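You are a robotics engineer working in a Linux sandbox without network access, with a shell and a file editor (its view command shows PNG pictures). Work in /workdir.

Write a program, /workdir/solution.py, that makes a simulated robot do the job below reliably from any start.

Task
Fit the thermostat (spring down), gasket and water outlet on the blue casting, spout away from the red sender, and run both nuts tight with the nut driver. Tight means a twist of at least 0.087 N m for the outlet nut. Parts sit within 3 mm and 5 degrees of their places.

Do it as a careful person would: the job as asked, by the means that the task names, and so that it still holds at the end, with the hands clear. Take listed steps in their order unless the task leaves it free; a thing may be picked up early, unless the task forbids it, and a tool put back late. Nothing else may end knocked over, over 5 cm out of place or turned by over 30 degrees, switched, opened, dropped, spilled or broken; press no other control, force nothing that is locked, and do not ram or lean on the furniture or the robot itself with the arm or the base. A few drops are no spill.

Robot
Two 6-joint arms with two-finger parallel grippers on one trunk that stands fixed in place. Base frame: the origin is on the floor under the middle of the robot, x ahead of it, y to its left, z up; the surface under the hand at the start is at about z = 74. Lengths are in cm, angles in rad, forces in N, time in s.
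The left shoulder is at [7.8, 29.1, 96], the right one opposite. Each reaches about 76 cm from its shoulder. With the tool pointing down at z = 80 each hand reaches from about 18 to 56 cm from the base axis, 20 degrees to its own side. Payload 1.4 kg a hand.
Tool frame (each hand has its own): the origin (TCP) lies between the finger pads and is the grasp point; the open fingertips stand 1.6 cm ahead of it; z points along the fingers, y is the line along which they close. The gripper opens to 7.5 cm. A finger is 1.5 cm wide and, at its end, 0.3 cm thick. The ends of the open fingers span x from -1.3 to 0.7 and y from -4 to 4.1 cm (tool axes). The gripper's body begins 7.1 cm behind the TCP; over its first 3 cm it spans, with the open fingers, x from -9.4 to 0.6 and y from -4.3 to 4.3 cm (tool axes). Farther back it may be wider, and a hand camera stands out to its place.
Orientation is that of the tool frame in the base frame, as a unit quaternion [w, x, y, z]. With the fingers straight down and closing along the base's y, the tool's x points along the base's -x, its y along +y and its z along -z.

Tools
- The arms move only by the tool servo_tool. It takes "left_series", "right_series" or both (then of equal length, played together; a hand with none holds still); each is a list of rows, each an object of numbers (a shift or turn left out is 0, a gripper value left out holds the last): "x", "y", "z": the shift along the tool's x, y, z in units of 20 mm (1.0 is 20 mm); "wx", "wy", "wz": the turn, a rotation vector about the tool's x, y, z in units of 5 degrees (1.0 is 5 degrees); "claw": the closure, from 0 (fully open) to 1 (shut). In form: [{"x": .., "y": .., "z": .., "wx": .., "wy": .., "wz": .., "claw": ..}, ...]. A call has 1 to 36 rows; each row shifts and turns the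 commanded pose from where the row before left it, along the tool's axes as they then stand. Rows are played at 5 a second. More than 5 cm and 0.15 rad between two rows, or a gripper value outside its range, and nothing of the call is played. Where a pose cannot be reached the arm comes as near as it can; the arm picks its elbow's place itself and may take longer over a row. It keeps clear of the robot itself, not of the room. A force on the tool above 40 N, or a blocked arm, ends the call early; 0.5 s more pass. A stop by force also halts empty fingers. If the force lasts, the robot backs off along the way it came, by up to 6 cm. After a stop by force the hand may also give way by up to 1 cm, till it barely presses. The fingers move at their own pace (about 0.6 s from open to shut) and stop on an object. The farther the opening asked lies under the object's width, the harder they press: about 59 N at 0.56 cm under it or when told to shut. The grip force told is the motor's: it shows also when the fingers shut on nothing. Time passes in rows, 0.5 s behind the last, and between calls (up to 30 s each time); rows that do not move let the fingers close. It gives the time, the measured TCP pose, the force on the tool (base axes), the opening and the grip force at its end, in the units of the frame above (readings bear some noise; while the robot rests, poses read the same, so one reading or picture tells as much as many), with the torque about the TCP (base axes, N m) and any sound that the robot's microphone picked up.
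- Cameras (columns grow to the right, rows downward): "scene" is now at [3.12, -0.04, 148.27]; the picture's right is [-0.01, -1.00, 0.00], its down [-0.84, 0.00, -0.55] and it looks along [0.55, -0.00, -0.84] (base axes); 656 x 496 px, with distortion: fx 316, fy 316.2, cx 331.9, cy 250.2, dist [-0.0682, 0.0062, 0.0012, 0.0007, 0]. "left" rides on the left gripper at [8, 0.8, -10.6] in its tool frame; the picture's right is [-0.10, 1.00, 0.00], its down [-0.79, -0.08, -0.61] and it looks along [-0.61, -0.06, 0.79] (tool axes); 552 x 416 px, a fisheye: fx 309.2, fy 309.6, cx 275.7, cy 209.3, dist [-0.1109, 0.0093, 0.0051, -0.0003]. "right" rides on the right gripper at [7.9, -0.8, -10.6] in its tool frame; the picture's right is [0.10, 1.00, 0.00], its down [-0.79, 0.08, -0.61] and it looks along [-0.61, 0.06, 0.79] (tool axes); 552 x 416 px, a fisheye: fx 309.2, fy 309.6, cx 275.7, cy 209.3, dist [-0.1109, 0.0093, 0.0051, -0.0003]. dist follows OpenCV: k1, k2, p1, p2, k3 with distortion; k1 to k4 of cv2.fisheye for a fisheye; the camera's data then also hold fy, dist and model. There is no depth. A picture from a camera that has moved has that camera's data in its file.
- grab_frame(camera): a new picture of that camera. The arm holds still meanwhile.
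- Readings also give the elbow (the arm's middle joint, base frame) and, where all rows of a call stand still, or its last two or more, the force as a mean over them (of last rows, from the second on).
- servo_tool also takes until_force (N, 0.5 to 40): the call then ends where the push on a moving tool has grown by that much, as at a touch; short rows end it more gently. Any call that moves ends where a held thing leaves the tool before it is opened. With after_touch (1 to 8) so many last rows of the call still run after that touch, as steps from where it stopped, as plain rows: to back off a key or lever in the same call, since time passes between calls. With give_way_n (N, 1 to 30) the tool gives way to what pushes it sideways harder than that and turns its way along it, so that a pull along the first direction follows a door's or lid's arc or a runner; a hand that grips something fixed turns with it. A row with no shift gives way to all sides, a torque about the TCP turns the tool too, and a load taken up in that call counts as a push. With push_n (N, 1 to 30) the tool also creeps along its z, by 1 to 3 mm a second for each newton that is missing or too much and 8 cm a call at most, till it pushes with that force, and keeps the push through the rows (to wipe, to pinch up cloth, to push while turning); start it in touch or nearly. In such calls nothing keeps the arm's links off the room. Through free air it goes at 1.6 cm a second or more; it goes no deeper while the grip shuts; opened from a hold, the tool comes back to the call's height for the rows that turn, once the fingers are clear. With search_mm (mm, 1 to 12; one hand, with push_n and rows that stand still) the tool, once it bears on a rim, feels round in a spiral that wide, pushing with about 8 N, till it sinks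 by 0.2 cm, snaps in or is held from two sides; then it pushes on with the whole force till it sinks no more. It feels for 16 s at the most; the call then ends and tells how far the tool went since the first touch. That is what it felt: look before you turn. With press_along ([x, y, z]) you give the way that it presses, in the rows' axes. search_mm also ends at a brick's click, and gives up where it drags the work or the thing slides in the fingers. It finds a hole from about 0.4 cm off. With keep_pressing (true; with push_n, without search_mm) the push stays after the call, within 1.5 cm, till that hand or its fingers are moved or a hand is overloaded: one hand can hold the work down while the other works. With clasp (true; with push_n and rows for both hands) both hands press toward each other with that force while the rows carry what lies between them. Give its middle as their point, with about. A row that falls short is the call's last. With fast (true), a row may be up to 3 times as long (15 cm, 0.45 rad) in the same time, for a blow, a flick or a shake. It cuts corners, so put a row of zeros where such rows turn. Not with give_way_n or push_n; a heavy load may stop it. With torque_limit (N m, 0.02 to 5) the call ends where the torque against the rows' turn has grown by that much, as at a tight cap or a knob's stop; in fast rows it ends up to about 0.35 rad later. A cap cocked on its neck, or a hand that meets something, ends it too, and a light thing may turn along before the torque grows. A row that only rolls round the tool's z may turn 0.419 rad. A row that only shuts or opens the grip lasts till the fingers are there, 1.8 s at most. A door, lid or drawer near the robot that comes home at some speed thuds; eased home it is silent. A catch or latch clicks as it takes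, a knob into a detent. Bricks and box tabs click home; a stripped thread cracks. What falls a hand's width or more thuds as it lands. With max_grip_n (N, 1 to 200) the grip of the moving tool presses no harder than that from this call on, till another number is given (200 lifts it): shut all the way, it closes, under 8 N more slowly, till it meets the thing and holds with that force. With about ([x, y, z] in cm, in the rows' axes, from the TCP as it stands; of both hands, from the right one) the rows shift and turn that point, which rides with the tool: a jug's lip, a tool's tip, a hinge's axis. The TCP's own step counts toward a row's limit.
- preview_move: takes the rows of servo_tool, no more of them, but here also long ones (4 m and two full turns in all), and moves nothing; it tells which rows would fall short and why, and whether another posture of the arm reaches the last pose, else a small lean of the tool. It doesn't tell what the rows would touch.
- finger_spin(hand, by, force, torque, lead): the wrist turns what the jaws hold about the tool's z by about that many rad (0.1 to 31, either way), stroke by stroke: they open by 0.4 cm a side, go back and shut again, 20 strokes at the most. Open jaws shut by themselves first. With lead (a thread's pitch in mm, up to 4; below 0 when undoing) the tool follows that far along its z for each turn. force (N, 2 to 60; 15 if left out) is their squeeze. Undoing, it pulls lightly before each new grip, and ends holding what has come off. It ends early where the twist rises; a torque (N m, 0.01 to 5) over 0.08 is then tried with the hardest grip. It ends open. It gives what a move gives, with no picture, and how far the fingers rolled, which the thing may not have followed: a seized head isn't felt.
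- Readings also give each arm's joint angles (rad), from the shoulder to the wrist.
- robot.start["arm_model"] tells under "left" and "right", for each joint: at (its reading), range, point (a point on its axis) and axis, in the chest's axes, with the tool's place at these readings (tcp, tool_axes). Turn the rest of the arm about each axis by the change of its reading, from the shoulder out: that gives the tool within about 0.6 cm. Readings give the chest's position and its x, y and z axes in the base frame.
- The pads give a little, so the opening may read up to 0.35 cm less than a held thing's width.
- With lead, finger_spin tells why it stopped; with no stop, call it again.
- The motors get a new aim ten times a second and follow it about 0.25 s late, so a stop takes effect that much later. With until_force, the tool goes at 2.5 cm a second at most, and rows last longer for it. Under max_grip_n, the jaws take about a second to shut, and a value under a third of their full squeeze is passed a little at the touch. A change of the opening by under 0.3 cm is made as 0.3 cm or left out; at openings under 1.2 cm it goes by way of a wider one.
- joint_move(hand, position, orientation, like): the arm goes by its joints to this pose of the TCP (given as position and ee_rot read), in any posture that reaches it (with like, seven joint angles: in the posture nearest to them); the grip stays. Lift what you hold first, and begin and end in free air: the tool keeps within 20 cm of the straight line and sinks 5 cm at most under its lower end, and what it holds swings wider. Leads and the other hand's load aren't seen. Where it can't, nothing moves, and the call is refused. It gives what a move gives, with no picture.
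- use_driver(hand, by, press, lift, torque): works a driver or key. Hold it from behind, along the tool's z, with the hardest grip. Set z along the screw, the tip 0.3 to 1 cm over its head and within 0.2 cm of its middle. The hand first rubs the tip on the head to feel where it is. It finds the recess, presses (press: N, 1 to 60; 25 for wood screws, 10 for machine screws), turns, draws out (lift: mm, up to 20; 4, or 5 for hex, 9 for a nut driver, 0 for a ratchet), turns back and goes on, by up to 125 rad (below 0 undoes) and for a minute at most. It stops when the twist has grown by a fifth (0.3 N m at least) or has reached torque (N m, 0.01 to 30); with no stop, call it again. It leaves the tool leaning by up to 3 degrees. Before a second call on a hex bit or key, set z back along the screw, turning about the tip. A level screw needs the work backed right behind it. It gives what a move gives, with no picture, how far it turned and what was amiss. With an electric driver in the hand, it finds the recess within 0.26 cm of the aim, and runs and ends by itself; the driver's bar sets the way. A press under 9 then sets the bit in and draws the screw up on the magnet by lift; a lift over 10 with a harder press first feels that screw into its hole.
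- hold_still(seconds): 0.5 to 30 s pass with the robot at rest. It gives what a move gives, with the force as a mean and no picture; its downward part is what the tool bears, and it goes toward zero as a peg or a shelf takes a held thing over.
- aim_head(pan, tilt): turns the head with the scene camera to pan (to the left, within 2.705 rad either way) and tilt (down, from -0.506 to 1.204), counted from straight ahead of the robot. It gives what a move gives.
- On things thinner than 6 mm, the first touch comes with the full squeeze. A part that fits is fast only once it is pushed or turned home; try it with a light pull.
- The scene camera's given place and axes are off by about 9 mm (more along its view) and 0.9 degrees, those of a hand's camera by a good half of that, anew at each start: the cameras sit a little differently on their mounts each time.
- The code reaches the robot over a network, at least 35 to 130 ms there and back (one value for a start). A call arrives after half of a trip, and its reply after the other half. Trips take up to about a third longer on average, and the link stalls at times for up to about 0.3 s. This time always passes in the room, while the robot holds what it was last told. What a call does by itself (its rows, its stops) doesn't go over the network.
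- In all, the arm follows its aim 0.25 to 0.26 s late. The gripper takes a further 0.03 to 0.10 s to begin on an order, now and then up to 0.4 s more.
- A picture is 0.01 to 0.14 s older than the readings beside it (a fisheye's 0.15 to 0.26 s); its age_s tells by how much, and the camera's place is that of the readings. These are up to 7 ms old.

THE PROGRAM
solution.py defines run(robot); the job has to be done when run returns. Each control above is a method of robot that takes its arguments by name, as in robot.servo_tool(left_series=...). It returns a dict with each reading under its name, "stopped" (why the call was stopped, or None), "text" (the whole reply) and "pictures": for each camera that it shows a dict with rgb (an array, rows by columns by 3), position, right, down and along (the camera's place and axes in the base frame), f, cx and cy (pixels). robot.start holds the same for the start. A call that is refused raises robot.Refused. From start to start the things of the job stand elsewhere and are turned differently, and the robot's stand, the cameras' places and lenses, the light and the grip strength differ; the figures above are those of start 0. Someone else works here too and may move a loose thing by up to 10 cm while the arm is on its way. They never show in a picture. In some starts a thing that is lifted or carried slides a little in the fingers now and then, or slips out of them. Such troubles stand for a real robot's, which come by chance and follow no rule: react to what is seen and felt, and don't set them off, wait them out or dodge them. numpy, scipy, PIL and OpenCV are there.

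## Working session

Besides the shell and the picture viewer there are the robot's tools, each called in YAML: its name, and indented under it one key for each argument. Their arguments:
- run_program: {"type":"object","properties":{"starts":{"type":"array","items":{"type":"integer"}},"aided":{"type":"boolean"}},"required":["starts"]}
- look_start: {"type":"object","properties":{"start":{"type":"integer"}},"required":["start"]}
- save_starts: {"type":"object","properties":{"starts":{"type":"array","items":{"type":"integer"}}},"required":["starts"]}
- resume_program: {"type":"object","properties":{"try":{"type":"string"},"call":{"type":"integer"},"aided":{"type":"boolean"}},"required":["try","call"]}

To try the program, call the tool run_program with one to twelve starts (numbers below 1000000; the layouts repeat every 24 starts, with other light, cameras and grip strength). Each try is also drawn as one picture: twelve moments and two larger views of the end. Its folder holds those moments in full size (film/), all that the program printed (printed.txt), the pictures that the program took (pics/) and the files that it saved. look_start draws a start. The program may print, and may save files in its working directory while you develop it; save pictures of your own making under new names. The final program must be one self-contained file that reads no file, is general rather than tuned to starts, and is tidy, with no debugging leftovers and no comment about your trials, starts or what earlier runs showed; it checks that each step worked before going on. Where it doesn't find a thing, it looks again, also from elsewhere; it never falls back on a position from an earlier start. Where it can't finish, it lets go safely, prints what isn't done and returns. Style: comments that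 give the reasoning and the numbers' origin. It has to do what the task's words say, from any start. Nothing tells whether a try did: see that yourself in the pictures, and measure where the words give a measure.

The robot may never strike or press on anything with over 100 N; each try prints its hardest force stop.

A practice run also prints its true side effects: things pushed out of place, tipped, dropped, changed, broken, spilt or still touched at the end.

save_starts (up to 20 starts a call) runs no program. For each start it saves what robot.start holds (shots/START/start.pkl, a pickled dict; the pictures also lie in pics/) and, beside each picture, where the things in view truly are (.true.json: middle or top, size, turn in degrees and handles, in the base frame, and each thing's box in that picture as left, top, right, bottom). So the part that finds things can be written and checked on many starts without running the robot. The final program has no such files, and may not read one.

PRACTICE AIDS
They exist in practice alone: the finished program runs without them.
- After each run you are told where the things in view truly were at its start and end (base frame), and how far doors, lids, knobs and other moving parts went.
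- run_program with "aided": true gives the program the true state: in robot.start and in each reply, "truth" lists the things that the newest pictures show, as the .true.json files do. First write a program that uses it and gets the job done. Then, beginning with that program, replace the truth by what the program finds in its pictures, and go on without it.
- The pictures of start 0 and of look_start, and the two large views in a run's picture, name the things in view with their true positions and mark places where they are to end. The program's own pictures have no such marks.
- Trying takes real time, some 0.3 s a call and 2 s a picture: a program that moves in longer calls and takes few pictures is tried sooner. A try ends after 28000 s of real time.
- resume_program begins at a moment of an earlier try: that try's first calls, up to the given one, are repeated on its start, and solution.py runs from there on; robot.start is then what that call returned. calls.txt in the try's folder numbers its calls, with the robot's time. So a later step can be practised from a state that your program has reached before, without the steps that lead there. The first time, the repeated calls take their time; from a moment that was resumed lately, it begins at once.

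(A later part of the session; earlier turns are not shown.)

```bash
cd /workdir && cat src/80_job.py src/90_run.py src/00_head.py
```

```text
# ---------------------------------------------------------------- the job

SOCKET_DEPTH = 0.82
MOUTH_DOWN = NUT_TIGHT + NUT_HIGH / 2 - SOCKET_DEPTH      # the height of its mouth on a tight nut
PITCH = 0.1
STROKE = 60 * DEG                                 # from one pair of the handle's flats to the next
TWIST = 12 * DEG                                  # how far the socket feels for a nut's flats, either way
# A seated nut resists by 0.009 N m more with each degree. The reading wanders by 0.05 N m, so a rise of 0.25 is
# safely over the 0.087 asked for, and with half a stroke more still far from the 1.5 that the thread bears.
TIGHT = 0.25
TRIES = 10         # for each step


class Job(Handling):

    def check(self, hand, thing):
        """Look whether a thing that has been let go is in its place, if need be from elsewhere too."""
        goal = frame(thing.goal[:3, 3]) @ turn(Z, yaw_of(thing.pose))
        for look in (lambda: self.look(hand), lambda: self.look_from_afar(goal[:3, 3])):
            thing.pose = goal
            view = look()
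            if view:
                fit = locate(thing.shape, goal, [view], spread(goal, 0.1, 0.15, 0.04, 0.04), self.all_but(thing))
                thing.pose = fit.pose if fit.merit > 0.5 else None
                if thing.in_place():
                    return self.settled(thing)
        thing.pose, thing.last = None, goal
        raise Failed(f'the {thing.name} is not in its place')

    def settled(self, thing):
        """Whether a thing is in its place, where it may also have fallen; it then counts as fitted."""
        if self.holder(thing):
            return False
        if thing.pose is None:
            self.find(thing)
        if thing.in_place():
            thing.pose, thing.fitted = frame(thing.goal[:3, 3]) @ turn(Z, yaw_of(thing.pose) * (thing.slack[3] > 90)), True
        return thing.fitted

    def lower(self, hand, goal, height, radius, force, down):
        """Work the thing held into its place, till it is seen to be less than `down` above it."""
        for wider in (1, 1.4, 1.8):
            self.bring(hand, goal, height)
            self.rub(hand, goal, wider * radius, force)
            pose = self.see_held(hand)
            if pose[2, 3] < goal[2, 3] + down and np.hypot(*(pose - goal)[:2, 3]) < 0.3:
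                return
        raise Failed(f'the {hand.held.name} does not go into its place')

    def fit_thermostat(self):
        if not self.settled(self.thermostat):
            hand, goal = self.take(self.thermostat, spun(self.thermostat.goal, 15)[:, None])
            self.bring(hand, goal, 3.2)             # the spring's end just above the face
            self.lower(hand, goal, 0.8, 0.4, 7.5, 0.11)
            self.let_go(hand, 1.0)
            self.check(hand, self.thermostat)

    def fit_gasket(self):
        if not self.settled(self.gasket):
            # The fingertips stand out below the gasket, so it is let go on the studs, that far above the face.
            hand, goal = self.take(self.gasket, spun(shift(0, 0, 0.68), 180)[:, None])
            # Pushed hard onto the studs' ends it would tip out of the fingers, so it first feels for them.
            self.lower(hand, shift(0, 0, STUD_TOP - 0.15) @ frame(rot=goal[:3, :3]), 0.6, 0.2, 2, 0.08)
            self.rub(hand, goal, 0.08, 0.5)
            self.let_go(hand, 0.8)
            self.check(hand, self.gasket)

    def fit_outlet(self):
        if not self.settled(self.outlet):
            hand, goal = self.take(self.outlet, self.outlet.goal[None, None])
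            self.lower(hand, goal, 1.8, 0.25, 5, 0.45)
            self.let_go(hand, 1.0)
            self.check(hand, self.outlet)

    def start_nut(self, nut):
        """Set a nut on its stud and give it its first part of a turn with the fingers."""
        twist = turn(Z, -30 * DEG)
        goals = spun(nut.goal, 10)
        hand, goal = self.take(nut, np.stack([goals, goals @ twist], 1))
        for radius in (0.25, 0.35, 0.45, 0.35):
            self.bring(hand, goal, 0.5)
            self.rub(hand, goal, radius, 6)
            # Once the thread has it, it stays down under a light pull.
            hand.guide((goal @ twist, -5 * Z, 8), (goal @ twist, 8 * Z, 5))
            pose = self.see_held(hand)
            if np.hypot(*(pose - goal)[:2, 3]) < 0.2 and abs(pose[2, 3] - NUT_STARTED) < 0.18:
                break
        else:
            raise Failed('a nut does not catch on its stud')
        hand.guide((pose, 0 * Z, 3))
        self.let_go(hand, 0.9, 2.5)
        self.check(hand, nut)

    # -- the nut driver

    def arcs(self, nut):
        """For each heading of the driver on a nut, the poses that it passes in turning in and in its strokes."""
        return np.array([[raised(start, z) @ turn(Z, -share * (STROKE + 2 * TWIST))
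                          for z, share in ((0, 0), (0, 0.5), (0, 1), (-1, 0), (-1, 1))]
                         for start in spun(raised(nut.goal, NUT_HIGH / 2), 10)])

    def take_driver(self, nut):
        """Have the driver in a hand, with a lean that will do for both nuts; returns the hand and where strokes begin."""
        driver, arcs = self.driver, self.arcs(nut)
        hand = self.holder(driver)
        if not hand and driver.pose is None:
            self.find(driver)
        if self.best_place(hand, arcs) is None if hand else tilt_of(driver.pose) > 0.5:
            self.return_driver()
        obstacles, upright = self.all_but(driver) + self.room, driver.penalty < FALLEN
        tools, extra = self.arcs(self.nuts[1])[:, :, None] @ driver.grasps[upright], np.full((2, len(upright)), np.inf)
        extra[:, upright] = [self.costs(hand, tools, driver.open, obstacles).max(1).min(0) for hand in self.hands]
        return self.take(driver, arcs, extra)

    def hook_in(self, hand, top, tilt, start, end, twist=0.0):
        """Get the socket's mouth from the top of a nut or a hole down over or into it; says whether it went.

        The driver leans by `tilt` degrees (back if positive), is set down `start` cm ahead of the middle and slid to `end`,
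        so that its low rim drops over the edge even when some millimetres off. Weaving from side to side lets that rim
        centre it. Then it twists to and fro, since a socket only takes a nut with their flats in line within 8 degrees."""
        ahead = unit((top @ inv(hand.grip))[:3, 2] * [1, 1, 0])
        aside = np.cross(Z, ahead)

        def pose(along, side, up, tilt, spin=0.0):
            lean = turn(Z, spin) @ turn(aside, -tilt * DEG)
            return frame(along * ahead + side * aside + up * Z) @ about(top[:3, 3], lean) @ top

        def wave(k, rows):
            return np.sin(2 * np.pi * k / rows)

        first = pose(start, 0, 0, tilt)
        slide = [pose(start + (end - start) * k / 28, min(0.35, 0.5 - k / 80) * wave(k, 8), 0, tilt) for k in range(1, 29)]
        sink = [pose(end * (1 - k / 32), 0.12 * wave(k, 6), -k / 80, tilt * (1 - k / 60), twist * wave(k, 24)) for k in range(1, 25)]
        tools = np.array([first] + sink[5::12]) @ inv(hand.grip)
        if np.isinf(self.costs(hand, tools, hand.opening, self.all_but(self.driver) + self.room).max()):
            return False
        self.bring(hand, first, 0.8)
        hand.guide((first, 0 * Z, 4), (first, -3 * Z, 3), *[(p, -3 * Z, 1) for p in slide], *[(p, -2 * Z, 1) for p in sink],
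                   (raised(top, -0.7), -2 * Z, 8), (raised(top, -1.0), -Z, 3))
        # Standing on the rim it bears 5 to 10 N by now; otherwise only friction holds it up.
        if hand.force[2] < 4.5:
            hand.guide((raised(top, -1.3), -Z, 3))
        reached = self.see_held(hand, 0.05)
        if reached[2, 3] < top[2, 3] - 0.5 and np.hypot(*(reached - top)[:2, 3]) < 0.55:
            return True
        self.lift(hand, 2.5)
        return False

    def see_nut(self, hand, nut, start):
        """With the driver in the hand, see how far down its stud a nut is and how it is turned."""
        # The farther the hand leans, the nearer the socket is to the picture's edge, and the nut is below the socket.
        loads, cost = [], []
        for heading in degrees(-80, 41, 20):
            ahead = unit((turn(Z, heading) @ start @ inv(hand.grip))[:3, 2] * [1, 1, 0])
            aside = np.cross(Z, ahead)
            for back, side, pitch in box((0, 2, 4), (0, -1.5, 1.5), degrees(0, 25, 12)):
                lean = about(start[:3, 3], turn(aside, pitch) @ turn(Z, heading))
                loads.append(frame(2 * Z - back * ahead + side * aside) @ lean @ start)
                cost.append(0.1 * back + 0.1 * abs(side) + pitch)
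        loads, others = np.array(loads), self.all_but(nut, self.driver)
        cost += self.costs(hand, loads @ inv(hand.grip), hand.opening, others + self.room, 0)
        cost[self.clearances(loads, self.driver.balls, others) < 0.7] = np.inf
        around = apply(nut.goal, np.vstack([ring(0.8, -0.8, 8), ring(0.6, 0.4, 8)]))
        for i in np.flatnonzero(np.isfinite(cost)):
            hand.lens.pose = loads[i] @ inv(hand.grip) @ hand.estimate.mount()
            shown = hand.lens.shows(around, others + DRIVER.placed(loads[i])) & hand.lens.inside(hand.lens.pixels(around), 25)
            cost[i] += 10 * (1 - shown.mean()) + 2 * (gap(loads[i], hand.load)[0] < 1)      # a second look is from elsewhere
        self.go(hand, loads[cost.argmin()] @ inv(hand.grip))
        view, others = self.look(hand), self.all_but(nut)
        fits = [fit_edges(NUT, shift(*nut.goal[:2, 3], z) @ turn(Z, a), [view], [0.04, 0.04, 0.08, 0.005, 0.005, 0.15], others, widest=3)
                for a in degrees(0, 60, 15) for z in np.linspace(NUT_TIGHT, NUT_STARTED, 4)]
        best = max(fits, key=lambda fit: fit.merit)
        if best.merit < 0.5:
            raise Failed('a nut can\'t be made out on its stud')
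        nut.pose = shift(*nut.goal[:2, 3], best.pose[2, 3]) @ turn(Z, yaw_of(best.pose))

    def engage(self, hand, nut, start):
        """Set the socket on a nut; returns the driver's pose at the end of a stroke."""
        # Past the driver the nut's turn is hard to see, and the camera is unsure of its distance from the mouth,
        # so later tries aim to either side.
        for aim, spin, tilt in ((0, 0, 20), (0, 0, 15), (-0.15, 20, 20), (0.15, -20, 15), (0, 0, 10)):
            if nut.turned:
                self.see_nut(hand, nut, start)
            nut.turned = True
            behind = TWIST + (yaw_of(start) - yaw_of(nut.pose) + spin * DEG - TWIST) % STROKE
            top = frame(nut.pose[:3, 3] + NUT_HIGH / 2 * Z) @ turn(Z, yaw_of(start) - behind)
            if self.hook_in(hand, top, tilt, aim - 0.3, aim + 0.4, TWIST):
                return raised(top, -SOCKET_DEPTH) @ turn(Z, min(behind - STROKE - TWIST, -TWIST))
        raise Failed('the socket does not go over the nut')

    def arc(self, hand, pose, start, end):
        """What to send to turn the driver from one angle to another."""
        rows = eased(2 + int(abs(end - start) / 0.1))
        return hand.commands([pose @ turn(Z, start + s * (end - start)) @ inv(hand.grip) for s in rows])

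    def drive(self, hand, end):
        """Turn a nut down stroke by stroke till it is tight. The driver stands on the nut while the jaws go back."""
        driver, torques = self.driver, []

        def tight(sent, openings=None):
            hand.play(sent, openings, max_grip_n=200)
            if abs(hand.opening - driver.width) > 0.45:
                raise Failed('the nut driver is not between the fingers')
            torques.append(hand.torque[2])
            # The reading has the wrist's friction in it, 0.05 to 0.15 N m.
            return torques[-1] > TIGHT + np.median([0.15] * 3 + torques[:-1])

        hand.held, driver.pose = None, end
        if tight(self.arc(hand, end, wrap(yaw_of(hand.load) - yaw_of(end)), 0)):
            return
        # Whatever the handle has turned between the pads, the strokes take it as first planned.
        hand.grip = inv(min(driver.grasps[driver.penalty < FALLEN], key=lambda g: np.dot(gap(g, hand.grasp), [0.02, 1])))
        for n in range(round((NUT_STARTED - NUT_TIGHT) / PITCH * 6) + 12):
            if n % 3 == 0:
                hand.anchor()
            back = [hand.sent] * 3 + self.arc(hand, end, 0, STROKE)
            ahead = back[-1:] * 5 + self.arc(hand, end, STROKE, STROKE / 2)
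            if (tight(back + ahead, [driver.open] * (len(back) + 1) + [0] * (len(ahead) - 1))
                    or tight(self.arc(hand, end, STROKE / 2, 0))):
                return
            driver.pose = end = frame([*end[:2, 3], max(MOUTH_DOWN, end[2, 3] - PITCH / 6)], end[:3, :3])
        raise Failed('a nut does not come tight')

    def tighten(self, nut):
        hand, start = self.take_driver(nut)
        if not nut.tight:
            self.drive(hand, self.engage(hand, nut, start))
            nut.tight = True
            hand.anchor()
            self.look(hand)
            # The driver stands on the nut, which tells how it sits in the hand after all those strokes.
            nut.pose = shift(*nut.pose[:2, 3], NUT_TIGHT) @ turn(Z, yaw_of(hand.load))
            hand.held, hand.grip = self.driver, inv(hand.pose) @ raised(nut.pose, MOUTH_DOWN - NUT_TIGHT)
            self.lift(hand, 3.0)
            self.see_held(hand, 0.1)
        self.see_nut(hand, nut, start)
        if nut.pose[2, 3] > NUT_TIGHT + 0.25:
            nut.tight = False
            raise Failed('a nut is not down on the flange')

    def return_driver(self):
        if self.settled(self.driver):
            return
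        tops = spun(frame(HOLDER), 10)
        hand, top = self.take(self.driver, np.stack([tops, raised(tops, -3)], 1))
        ways = (15, 0.1, -0.15), (-12, -0.45, 0.3), (10, -0.1, -0.35), (10, 0.3, 0), (-15, -0.6, 0.5)
        if not any(self.hook_in(hand, top, *way) for way in ways):
            raise Failed('the nut driver does not go into its holder')
        hand.guide((raised(top, -3), -2 * Z, 10))
        self.see_held(hand, 0.05)
        self.let_go(hand, 2.0, 5.0)
        self.check(hand, self.driver)

    # -- all of it

    def recover(self):
        """After a failed step: get the hands up, and find out where the board is and what they still hold."""
        for hand in self.hands:
            hand.anchor()
            if hand.estimate.foot is None:
                continue
            self.lost(hand)
            if hand.held and hand.load[2, 3] < 3:
                try:
                    self.lift(hand, 3)
                except Failed:
                    if not self.lost(hand):
                        self.let_go(hand, 2.0, 5.0)
            if not hand.held and hand.pose[2, 3] < 10:
                if hand.opening < 4:
                    hand.jaws(hand.opening + 1.5)
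                hand.rise(4)
        if self.blind:
            self.find_board()

    def attempt(self, step):
        for tries in range(1, TRIES + 1):
            try:
                if tries > 1:
                    self.recover()
                return step()
            except Failed as trouble:
                if tries == TRIES:
                    raise
                print(f'Trying again, since {trouble}.')

    def look_around(self):
        self.find_board()
        self.survey()

    def steps(self):
        return [('finding the things', self.look_around), ('fitting the thermostat', self.fit_thermostat),
                ('fitting the gasket', self.fit_gasket), ('fitting the outlet', self.fit_outlet),
                ('starting the left nut', lambda: self.start_nut(self.nuts[0])),
                ('starting the right nut', lambda: self.start_nut(self.nuts[1])),
                ('tightening the left nut', lambda: self.tighten(self.nuts[0])),
                ('tightening the right nut', lambda: self.tighten(self.nuts[1])),
                ('putting the nut driver back', self.return_driver)]

    def withdraw(self):
        """Put down whatever is still held, and take both hands away."""
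        if self.holder(self.driver):
            self.return_driver()
        for hand in self.hands:
            if hand.held:
                self.put_aside(hand)
        for hand in self.hands:
            self.park(hand)


def run(robot):
    job = Job(robot)
    steps = job.steps()
    try:
        while steps:
            job.attempt(steps[0][1])
            steps.pop(0)
        print('The thermostat, gasket and outlet are fitted, both nuts are tight, and the nut driver is in its holder.')
    except Failed as trouble:
        print(f'Stopping, since {trouble}. Not done: {", ".join(name for name, _ in steps)}.')
    if all(hand.estimate.foot is not None for hand in job.hands):
        try:
            job.attempt(job.withdraw)
        except Failed as trouble:
            print(f'The hands are not both clear, since {trouble}.')
"""Fit the thermostat, gasket and water outlet on the casting, and tighten both nuts with the nut driver.

The arms are soft and their readings miss the true hand by degrees, so everything is steered by the hand cameras. Each
picture is matched against the outlines of the board and casting, which tells where the hand truly is, and against the
outline of the part, which tells where that lies or how it sits in the fingers. The last millimetres are found by feel.
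Every step ends with a look or a reading that shows whether it worked, and is done again if it did not.
"""
```

```bash
cd /workdir && cat src/30_models.py src/50_hand.py
```

```text
# ---------------------------------------------------------------- the things of the job
# All sizes are in cm and were measured by fitting these outlines to close pictures. The board's frame has
# its origin in the middle of the casting's face, x away from the red sender and y along the two studs.

TABLE, BOARD_TOP = -7.0, -5.5
FACE = 74 - TABLE          # the face's height in the base frame: the table is at about 74
STUD_Y, STUD_TOP = 4.6, 1.55
GASKET_THICK, FLANGE_THICK, NUT_HIGH = 0.15, 0.7, 0.88
HOLDER = np.array([-3.5, -29.0, -2.5])
SEAT = -0.2
NUT_STARTED = STUD_TOP + NUT_HIGH / 2 - 0.11      # a nut sinks 0.11 cm onto the stud's chamfer before the thread takes it
NUT_TIGHT = GASKET_THICK + FLANGE_THICK + NUT_HIGH / 2


def lozenge(z):
    return np.vstack([ring(3.7, z, 48), ring(1.2, z) + STUD_Y * Y, ring(1.2, z) - STUD_Y * Y])


def lozenge_line(z):
    points = lozenge(z)
    return points[ConvexHull(points[:, :2]).vertices]


def pillow(x, y, low, high, r):
    """A box with rounded edges."""
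    ball = lathe([(r * np.cos(a), r * np.sin(a)) for a in np.radians([-90, -50, -15, 15, 50, 90])], 8, np.pi / 8)
    return (box((r - x, x - r), (r - y, y - r), (low + r, high - r))[:, None] + ball).reshape(-1, 3)


def make_board():
    s = Shape(0.3).solid(box((-10, 20), (-34, 34), (TABLE, BOARD_TOP)), WOOD, True, 0.8)
    s.line(box((-9.55, -7.9), (-8.5, 8.5), [BOARD_TOP])[[0, 2, 3, 1]], Z, DARK)             # the label
    for side in (-1, 1):                                                                  # cleats, rails, pegs
        s.solid(box((side * 4.6, side * 5.75), (-5.6, 5.6), (BOARD_TOP, -4.9)), BROWN, True)
        s.solid(box((-2.7, 2.7), (side * 8.1, side * 9.27), (BOARD_TOP, -4.9)), BROWN, True)
        s.solid(box((2.5, 10.5), (22 + side * 2.15, 22 + side * 2.65), (BOARD_TOP, -4.7)), BROWN, True)
        s.solid(lathe([(0.3, BOARD_TOP), (0.3, -5.0)], 8) + [-4.7, -17.5 + 2.5 * side, 0])
    for middle, half, hole in ((np.array([-3.5, 19, -2.7]), 2.6, 1.9), (HOLDER, 2.0, 0.86)):  # two blocks with holes
        s.solid(box((-half, half), (-half, half), (BOARD_TOP - middle[2], 0)) + middle, BROWN, True)
        s.line(ring(hole) + middle, Z, ANY)
    return s


def make_casting(bare):
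    s = Shape(0.2).solid(pillow(4.5, 8.0, BOARD_TOP, -4.35, 0.3), BLUE, step=0.3)
    s.solid(pillow(3.9, 6.87, BOARD_TOP, -3.0, 0.5), ANY, step=0.3)
    for profile, n, paint in (([(0.95, 3.5), (0.95, 4.6)], 6, BRASS), ([(0.7, 4.6), (0.7, 5.85)], 16, RED)):
        s.solid(apply(turn(Y, -np.pi / 2), lathe(profile, n, np.pi / 6)) - 2.0 * Z, paint)  # the sender
    s.solid(apply(turn(X, -np.pi / 2), lathe([(0.8, 5.6), (0.8, 9.9)], 16)) - 2.05 * Z, BRASS)
    s.solid(np.vstack([lozenge(-3.2), lozenge(0)]), ANY, True)
    if bare:
        s.line(ring(2.8, 0, 48), Z, BLUE).line(ring(1.85, SEAT, 48), Z, ANY)
    for side in (-1, 1):
        s.solid(lathe([(0.29, 0), (0.28, 1.47), (0.2, STUD_TOP)], 12) + side * STUD_Y * Y, ANY, step=0.1)
    return s


def make_thermostat():
    """The origin is in the underside of the flange; the spring hangs below."""
    s = Shape(0.1).solid(lathe([(1.27, -2.2), (1.27, 0)]), ANY)
    s.solid(lathe([(0.5, -2.5), (1.8, 0)]))
    s.solid(lathe([(2.66, 0), (2.69, 0.14)], 48), BRASS)
    s.solid(lathe([(1.55, 0.14), (1.55, 1.06)], 32), ANY, True)
    return s.solid(lathe([(1.0, 1.06), (0.5, 1.8)], 8))


def make_gasket():
    s = Shape(0.12)
    for part in np.array_split(np.arange(48), 8):
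        a = np.r_[part, part[-1] + 1] * np.pi / 24
        rays = np.c_[np.cos(a), np.sin(a), 0 * a]
        planes = ConvexHull(lozenge(0)[:, :2]).equations
        outer = 1 / (rays[:, :2] @ planes[:, :2].T / -planes[:, 2]).max(1)
        flat = np.vstack([rays * 2.55, rays * outer[:, None] * 0.97])
        s.solid(np.vstack([flat + 0.05 * Z, flat + 0.1 * Z]))
    s.line(lozenge_line(GASKET_THICK / 2), Z, GREEN).line(ring(2.36, GASKET_THICK / 2, 48), Z, GREEN, flip=True)
    for side in (-1, 1):
        s.line(ring(0.33, GASKET_THICK / 2, 16) + side * STUD_Y * Y, Z, GREEN, flip=True)
    return s


def make_outlet():
    """The origin is in the underside of the flange; the spout points along x."""
    s = Shape(0.15).solid(np.vstack([lozenge(0), lozenge(FLANGE_THICK)]), GREY, True)
    for side in (-1, 1):
        s.line(ring(0.35, FLANGE_THICK, 16) + side * STUD_Y * Y, Z, ANY)
    s.solid(lathe([(2.61, FLANGE_THICK), (2.61, 2.45), (2.36, 3.2), (1.9, 3.6), (1.0, 3.95)], 32), ANY)
    spout = shift(0.8, 0, 3.55) @ turn(Y, 1.08)
    s.solid(apply(spout, lathe([(1.47, 0), (1.47, 5.5)])), GREY)
    return s.solid(apply(spout, lathe([(1.47, 4.75), (1.63, 5.08), (1.47, 5.54)])), GREY)


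def make_nut():
    """The origin is in its middle; two flats face along y."""
    s = Shape(0.06).solid(lathe([(0.585, -NUT_HIGH / 2), (0.585, NUT_HIGH / 2)], 6), BRASS, True)
    return s.line(ring(0.32, NUT_HIGH / 2, 16), Z, ANY).line(ring(0.32, -NUT_HIGH / 2, 16), -Z, ANY)


def make_driver(paint):
    """The origin is in the mouth of the socket. The socket's flats and the handle's best grip face along y."""
    s = Shape(0.12).solid(lathe([(0.77, 0), (0.77, 0.77)]), ANY, True)      # up to its dark groove
    s.solid(lathe([(0.77, 0.85), (0.77, 1.86)]), ANY, True).solid(lathe([(0.76, 1.86), (0.43, 2.25)]), ANY)
    s.solid(lathe([(0.43, 2.0), (0.43, 4.1)], 12), ANY)
    return s.solid(lathe([(0.87, 3.98), (1.64, 4.74), (1.64, 9.23), (1.22, 9.83)], 6, np.pi / 6), paint)


# A finger is a wedge with a flat front at x = 0.72: its thickness and its rear edge along the tool's z.
FINGER_Z = np.array([1.6, 0.6, -0.4, -1.4, -2.4, -3.4, -4.4, -5.4, -6.2])
FINGER_THICK = np.array([0.28, 0.4, 0.56, 0.75, 1.16, 1.57, 1.99, 2.4, 2.49])
FINGER_BACK = np.array([-0.75, -1.43, -2.23, -2.86, -3.5, -4.17, -4.88, -6.1, -8.0])


def make_fingers(opening):
    """Both fingers in the tool's frame. Only the edges that the hand's own camera sees well are noted."""
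    s = Shape(0.1)
    for side in (-1, 1):
        outer = np.c_[np.full(9, 0.72), side * (opening / 2 + FINGER_THICK), FINGER_Z]
        inner = np.c_[np.full(9, 0.72), np.full(9, side * (opening / 2 + 0.08)), FINGER_Z]
        rear = np.c_[FINGER_BACK, inner[:, 1], FINGER_Z]
        for part in (slice(0, 4), slice(3, 9)):
            s.solid(np.vstack([outer[part], inner[part], rear[part], rear[part] + side * 0.2 * Y]))
        for line in (outer, rear[:7], np.array([inner[0], rear[0]]), np.array([outer[0], inner[0]])):
            s.line(line, unit([0.6, 0, -0.8]), ANY, closed=False)
    return s


def make_palm():
    return Shape().solid(box((-9.4, 0.9), (-6.5, 6.5), (-10.0, -6.3)))


BOARD, CASTING, BARE_CASTING = make_board(), make_casting(False), make_casting(True)
THERMOSTAT, GASKET, OUTLET, NUT, DRIVER = make_thermostat(), make_gasket(), make_outlet(), make_nut(), make_driver(BRASS)
PALM = make_palm()
BARE_WOOD = box(np.arange(-7, 19), np.arange(-32, 33, 2), [BOARD_TOP + 0.05])


# ---------------------------------------------------------------- a hand

WIDEST = 7.5
STIFFNESS = np.array([300, 290, 280, 16, 28, 15])      # N m per rad, from each joint's lag under a known load


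def hand_balls(opening):
    """Balls (x, y, z, radius; tool frame) that cover the hand; the radii include a margin, the least at the tips."""
    zs = np.array([1.6, 1.1, 0.6, 0.1, -0.4, -1.4, -2.4, -3.4, -4.4, -5.4, -6.4])
    thick, back = np.interp(-zs, -FINGER_Z, FINGER_THICK), np.interp(-zs, -FINGER_Z, FINGER_BACK)
    balls = [[0.72 + s * (b - 0.72), side * (opening / 2 + out * t * (1 - 0.6 * s)), z, 0.06 * (1.6 - z)]
             for z, t, b in zip(zs, thick, back) for side in (-1, 1) for s in (0, 0.5, 1) for out in (0, 1)]
    balls += [[x, y, -8.3, 2.2] for x in (-8, -4.4, -0.8) for y in (-3.5, 0, 3.5)]      # palm
    balls += [[-4.4, 0, z, 5.0] for z in (-13, -17, -21)]                               # wrist
    balls += [[x, 0, -12, 1.8] for x in (2, 4, 6)] + [[9, 0, -11.8, 3.3]]               # camera on its stalk
    return np.array(balls)


def pinch(point, heading, lean, depth):
    """The tool's pose with its fingertips `depth` below a point that lies midway across the pads."""
    x, z = np.r_[0.72, 0.72, FINGER_BACK[:6]], np.r_[-6, 1.6, FINGER_Z[:6]]
    ahead, up = z * np.sin(lean) - x * np.cos(lean), -x * np.sin(lean) - z * np.cos(lean)
    low = up.argmin()
    level = up[low] + depth
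    middle = (np.interp(level, up[low::-1], ahead[low::-1]) + np.interp(level, up[low:], ahead[low:])) / 2
    return frame(point) @ turn(Z, heading) @ shift(-middle, 0, -level) @ turn(Y, -lean) @ DOWN


def raised(t, height):
    return shift(0, 0, height) @ t


def eased(n):
    """Shares of a way for n rows that start and stop softly."""
    return (1 - np.cos(np.arange(1, n + 1) * np.pi / n)) / 2


class Hand:
    """One arm. Poses are those of the true tool in the board's frame, unless they are called read or sent."""

    def __init__(self, robot, side):
        self.robot, self.side = robot, side
        self.arm = Linkage(robot.start['arm_model'][side], robot.start['chest position'])
        self.estimate = self.q = self.held = self.grip = self.grasp = None
        self.take(robot.start)
        self.sent = self.read
        self.lens = View(robot.start['pictures'][side])
        self.mount = inv(self.read) @ self.lens.told
        self.estimate = Estimate(self.arm, self.mount)
        outward = np.sign(self.arm.root[1])
        self.rest = self.arm.inverse(tool_pose([25, 42 * outward, 98], 0.5 * outward, 0))
        self.finger_looks = 0
        self.casts = []

    @property
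    def pose(self):
        return self.estimate.tool(self.q)

    @property
    def load(self):
        """The pose of the thing held."""
        return self.pose @ self.grip

    def note(self, read):
        q = self.arm.inverse(read)
        if np.isfinite(q).all():
            if self.estimate:
                self.estimate.moved(q - self.q)
            self.read, self.q = read, q

    def take(self, reply):
        w, x, y, z = reply[self.side + '_ee_rot']
        self.note(frame(reply[self.side + '_position'], Rotation.from_quat([x, y, z, w]).as_matrix()))
        self.opening = reply[self.side + '_opening']
        self.force, self.torque = np.array(reply[self.side + '_ft_force']), np.array(reply[self.side + '_torque'])
        self.reply = reply

    # -- moving

    def play(self, sent, openings=None, **options):
        """Send poses as rows. If the robot stops them early, that is a failure."""
        rows = []
        for pose, opening in zip(sent, np.broadcast_to(np.array(openings), len(sent))):
            start = self.sent
            n = int(max(np.divide(gap(start, pose), [4.5, 0.14]))) + 1       # a row may take 5 cm and 0.15 rad
            for k in range(n):
                step = unscrew(inv(self.sent) @ blend(start, pose, (k + 1) / n))
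                rows.append(dict(zip(('x', 'y', 'z', 'wx', 'wy', 'wz'), np.r_[step[:3] / 2, step[3:] / (5 * DEG)].tolist())))
                if opening is not None:
                    rows[-1]['claw'] = float(np.clip(1 - opening / WIDEST, 0, 1))
                self.sent = self.sent @ screw(step)
        for i in range(0, len(rows), 36):
            try:
                self.take(self.robot.servo_tool(**{self.side + '_series': rows[i:i + 36]}, **options))
                stopped = self.reply['stopped']
            except self.robot.Refused as refusal:
                stopped = self.reply['stopped'] = str(refusal)
            if stopped:
                self.anchor()
                raise Failed(f'the {self.side} arm was stopped: {stopped}')

    def anchor(self):
        """Rows count from the robot's own aim. That is unknown after a stop, and creeps by 0.2 mm with each stroke of
        work in contact; a joint move on the spot sets it anew."""
        x, y, z, w = Rotation.from_matrix(self.read[:3, :3]).as_quat().tolist()
        try:
            reply = self.robot.joint_move(hand=self.side, position=self.read[:3, 3].tolist(), orientation=[w, x, y, z],
                                          like=list(self.reply[self.side + '_joint angles']))
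        except self.robot.Refused:
            if self.reply['stopped']:
                self.sent = self.read
            return
        self.sent = self.read
        self.take(reply)

    def commands(self, poses, force=0 * Z):
        """What to send for these poses. The thing held is borne, and exerts a force (N) through its origin."""
        angles = self.estimate.angles(np.array(poses))
        if self.arm.room(angles).min() < 0:
            raise Failed(f'a pose is out of the {self.side} arm\'s reach')
        if self.held:
            force = force + self.held.weight * Z
            # The joints are springs, the wrist's much softer than the others: just aiming below a surface would
            # shove sideways as hard as down. So each joint is led by its own share of the load.
            for q in angles:
                tips = np.array([(self.estimate.tool(q + d) @ self.grip)[:3, 3] for d in np.eye(7, 6) * 1e-5])
                q += (tips[:6] - tips[6]) * 1e3 @ force / STIFFNESS
        return [self.arm.forward(q) for q in angles]

    def swing(self, waypoints, opening=None):
        """Go through joint angles at up to 20 cm and 0.7 rad a second."""
        sent, here = [], self.arm.inverse(self.sent)
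        for there in waypoints:
            for n in range(2, 200):
                leg = [self.arm.forward(here + s * (there - here)) for s in np.r_[0, eased(n)]]
                if (np.array([gap(a, b) for a, b in zip(leg, leg[1:])]) < [4.0, 0.14]).all():
                    break
            sent, here = sent + leg[1:], there
        self.play(sent + sent[-1:], opening)

    def line(self, target, speed=6.0, opening=None):
        """Go straight to a pose at up to `speed` cm a second."""
        start, end = self.sent, self.commands([target])[0]
        distance, angle = gap(start, end)
        n = int(np.ceil(max(1, 8 * distance / speed, 12 * angle)))
        self.play([blend(start, end, s) for s in eased(n)] + [end], opening)

    def rise(self, height):
        """Go straight up, as far as the arm reaches."""
        for pose in (raised(self.pose, h) for h in np.arange(height, 0, -0.5)):
            if self.arm.room(self.estimate.angles(pose)) > 0.02:
                return self.line(pose, 4)

    def guide(self, *legs):
        """Lead the thing held through legs of (its pose, the force it is to exert there, rows to get there)."""
        sent = [self.sent]
        for pose, force, rows in legs:
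            start, end = sent[-1], self.commands([pose @ inv(self.grip)], force)[0]
            sent += [blend(start, end, (k + 1) / rows) for k in range(rows)]
        self.play(sent[1:] + sent[-1:])

    def settle(self, target, within=0.04, tries=4):
        """Friction leaves the arm 1 to 2 mm short of its aim: aim beyond by what is missing."""
        want = self.arm.forward(self.estimate.angles(target))
        for _ in range(tries):
            distance, angle = gap(self.read, want)
            if distance < within and angle < 10 * within * DEG + DEG or distance > 1.0:
                break
            self.play([self.sent @ screw(0.8 * unscrew(inv(self.read) @ want))] * 2)

    def jaws(self, opening, squeeze=200):
        self.play([self.sent] * 5, opening, max_grip_n=squeeze)

    # -- seeing

    def camera(self, x=None):
        return self.estimate.tool(self.q, x) @ self.estimate.mount(x)

    def see_fingers(self, view):
        """The fingers' outline tells how the camera sits on the hand, which is off by up to a centimetre."""
        fingers = make_fingers(self.opening)
        view.pose = self.estimate.mount()

        def measure(prior):
            start = None
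            if not self.finger_looks:
                slope = np.linalg.norm(view.slopes, axis=2).clip(0, 0.8)
                shifts = np.stack(np.meshgrid(*[np.arange(-1.44, 1.45, 0.08)] * 3), -1).reshape(-1, 1, 3)
                score = sample(cv2.GaussianBlur(slope, (0, 0), 1), view.pixels(fingers.edges[::5, :3] + shifts)).mean(1)
                start = np.r_[shifts[score.argmax(), 0], 0, 0, 0]
            fit = fit_edges(fingers, np.eye(4), [view], prior, start=start, widest=2 if self.finger_looks else 4)
            return fit if fit.share > 0.6 else None

        if self.estimate.learn(lambda x: inv(self.estimate.mount(x)), measure, [0.03] * 3 + [0.003] * 3):
            self.finger_looks += 1

    def look(self, scenery, others):
        """Take a picture and correct the estimate by where the scenery shows in it."""
        view = View(self.robot.grab_frame(camera=self.side)['pictures'][self.side])
        self.note(view.told @ inv(self.mount))
        if not self.held and self.opening > 4 and self.finger_looks < 8:
            self.see_fingers(view)
        view.screen = (make_fingers(self.opening) + PALM).placed(inv(self.estimate.mount()))
        view.pose = self.camera()
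        cast = None if self.held else view.cast(BARE_WOOD[~(CASTING + others).hides(BARE_WOOD, view.eye)])
        self.casts += [] if cast is None else [cast]
        view.balance = np.median(self.casts or [np.ones(3)], axis=0).astype(np.float32)

        def measure(prior):
            # What is near the fingers counts most: errors of the lens then shift both alike.
            tip = self.pose[:3, 3]
            fit = locate(scenery, np.eye(4), [view], prior, others,
                         lambda e: 1 / (0.6 + (np.linalg.norm(e[:, :3] - tip, axis=1) / 20) ** 2))
            view.strange = fit.share < 0.5 and fit.count > 150
            return fit if fit.share > 0.5 and fit.count > 80 or fit.share > 0.7 and fit.count > 35 else None

        view.fit = self.estimate.learn(lambda x: inv(self.camera(x)), measure, [0.01] * 3 + [0.0005] * 3)
        view.pose = self.camera()
        return view
```

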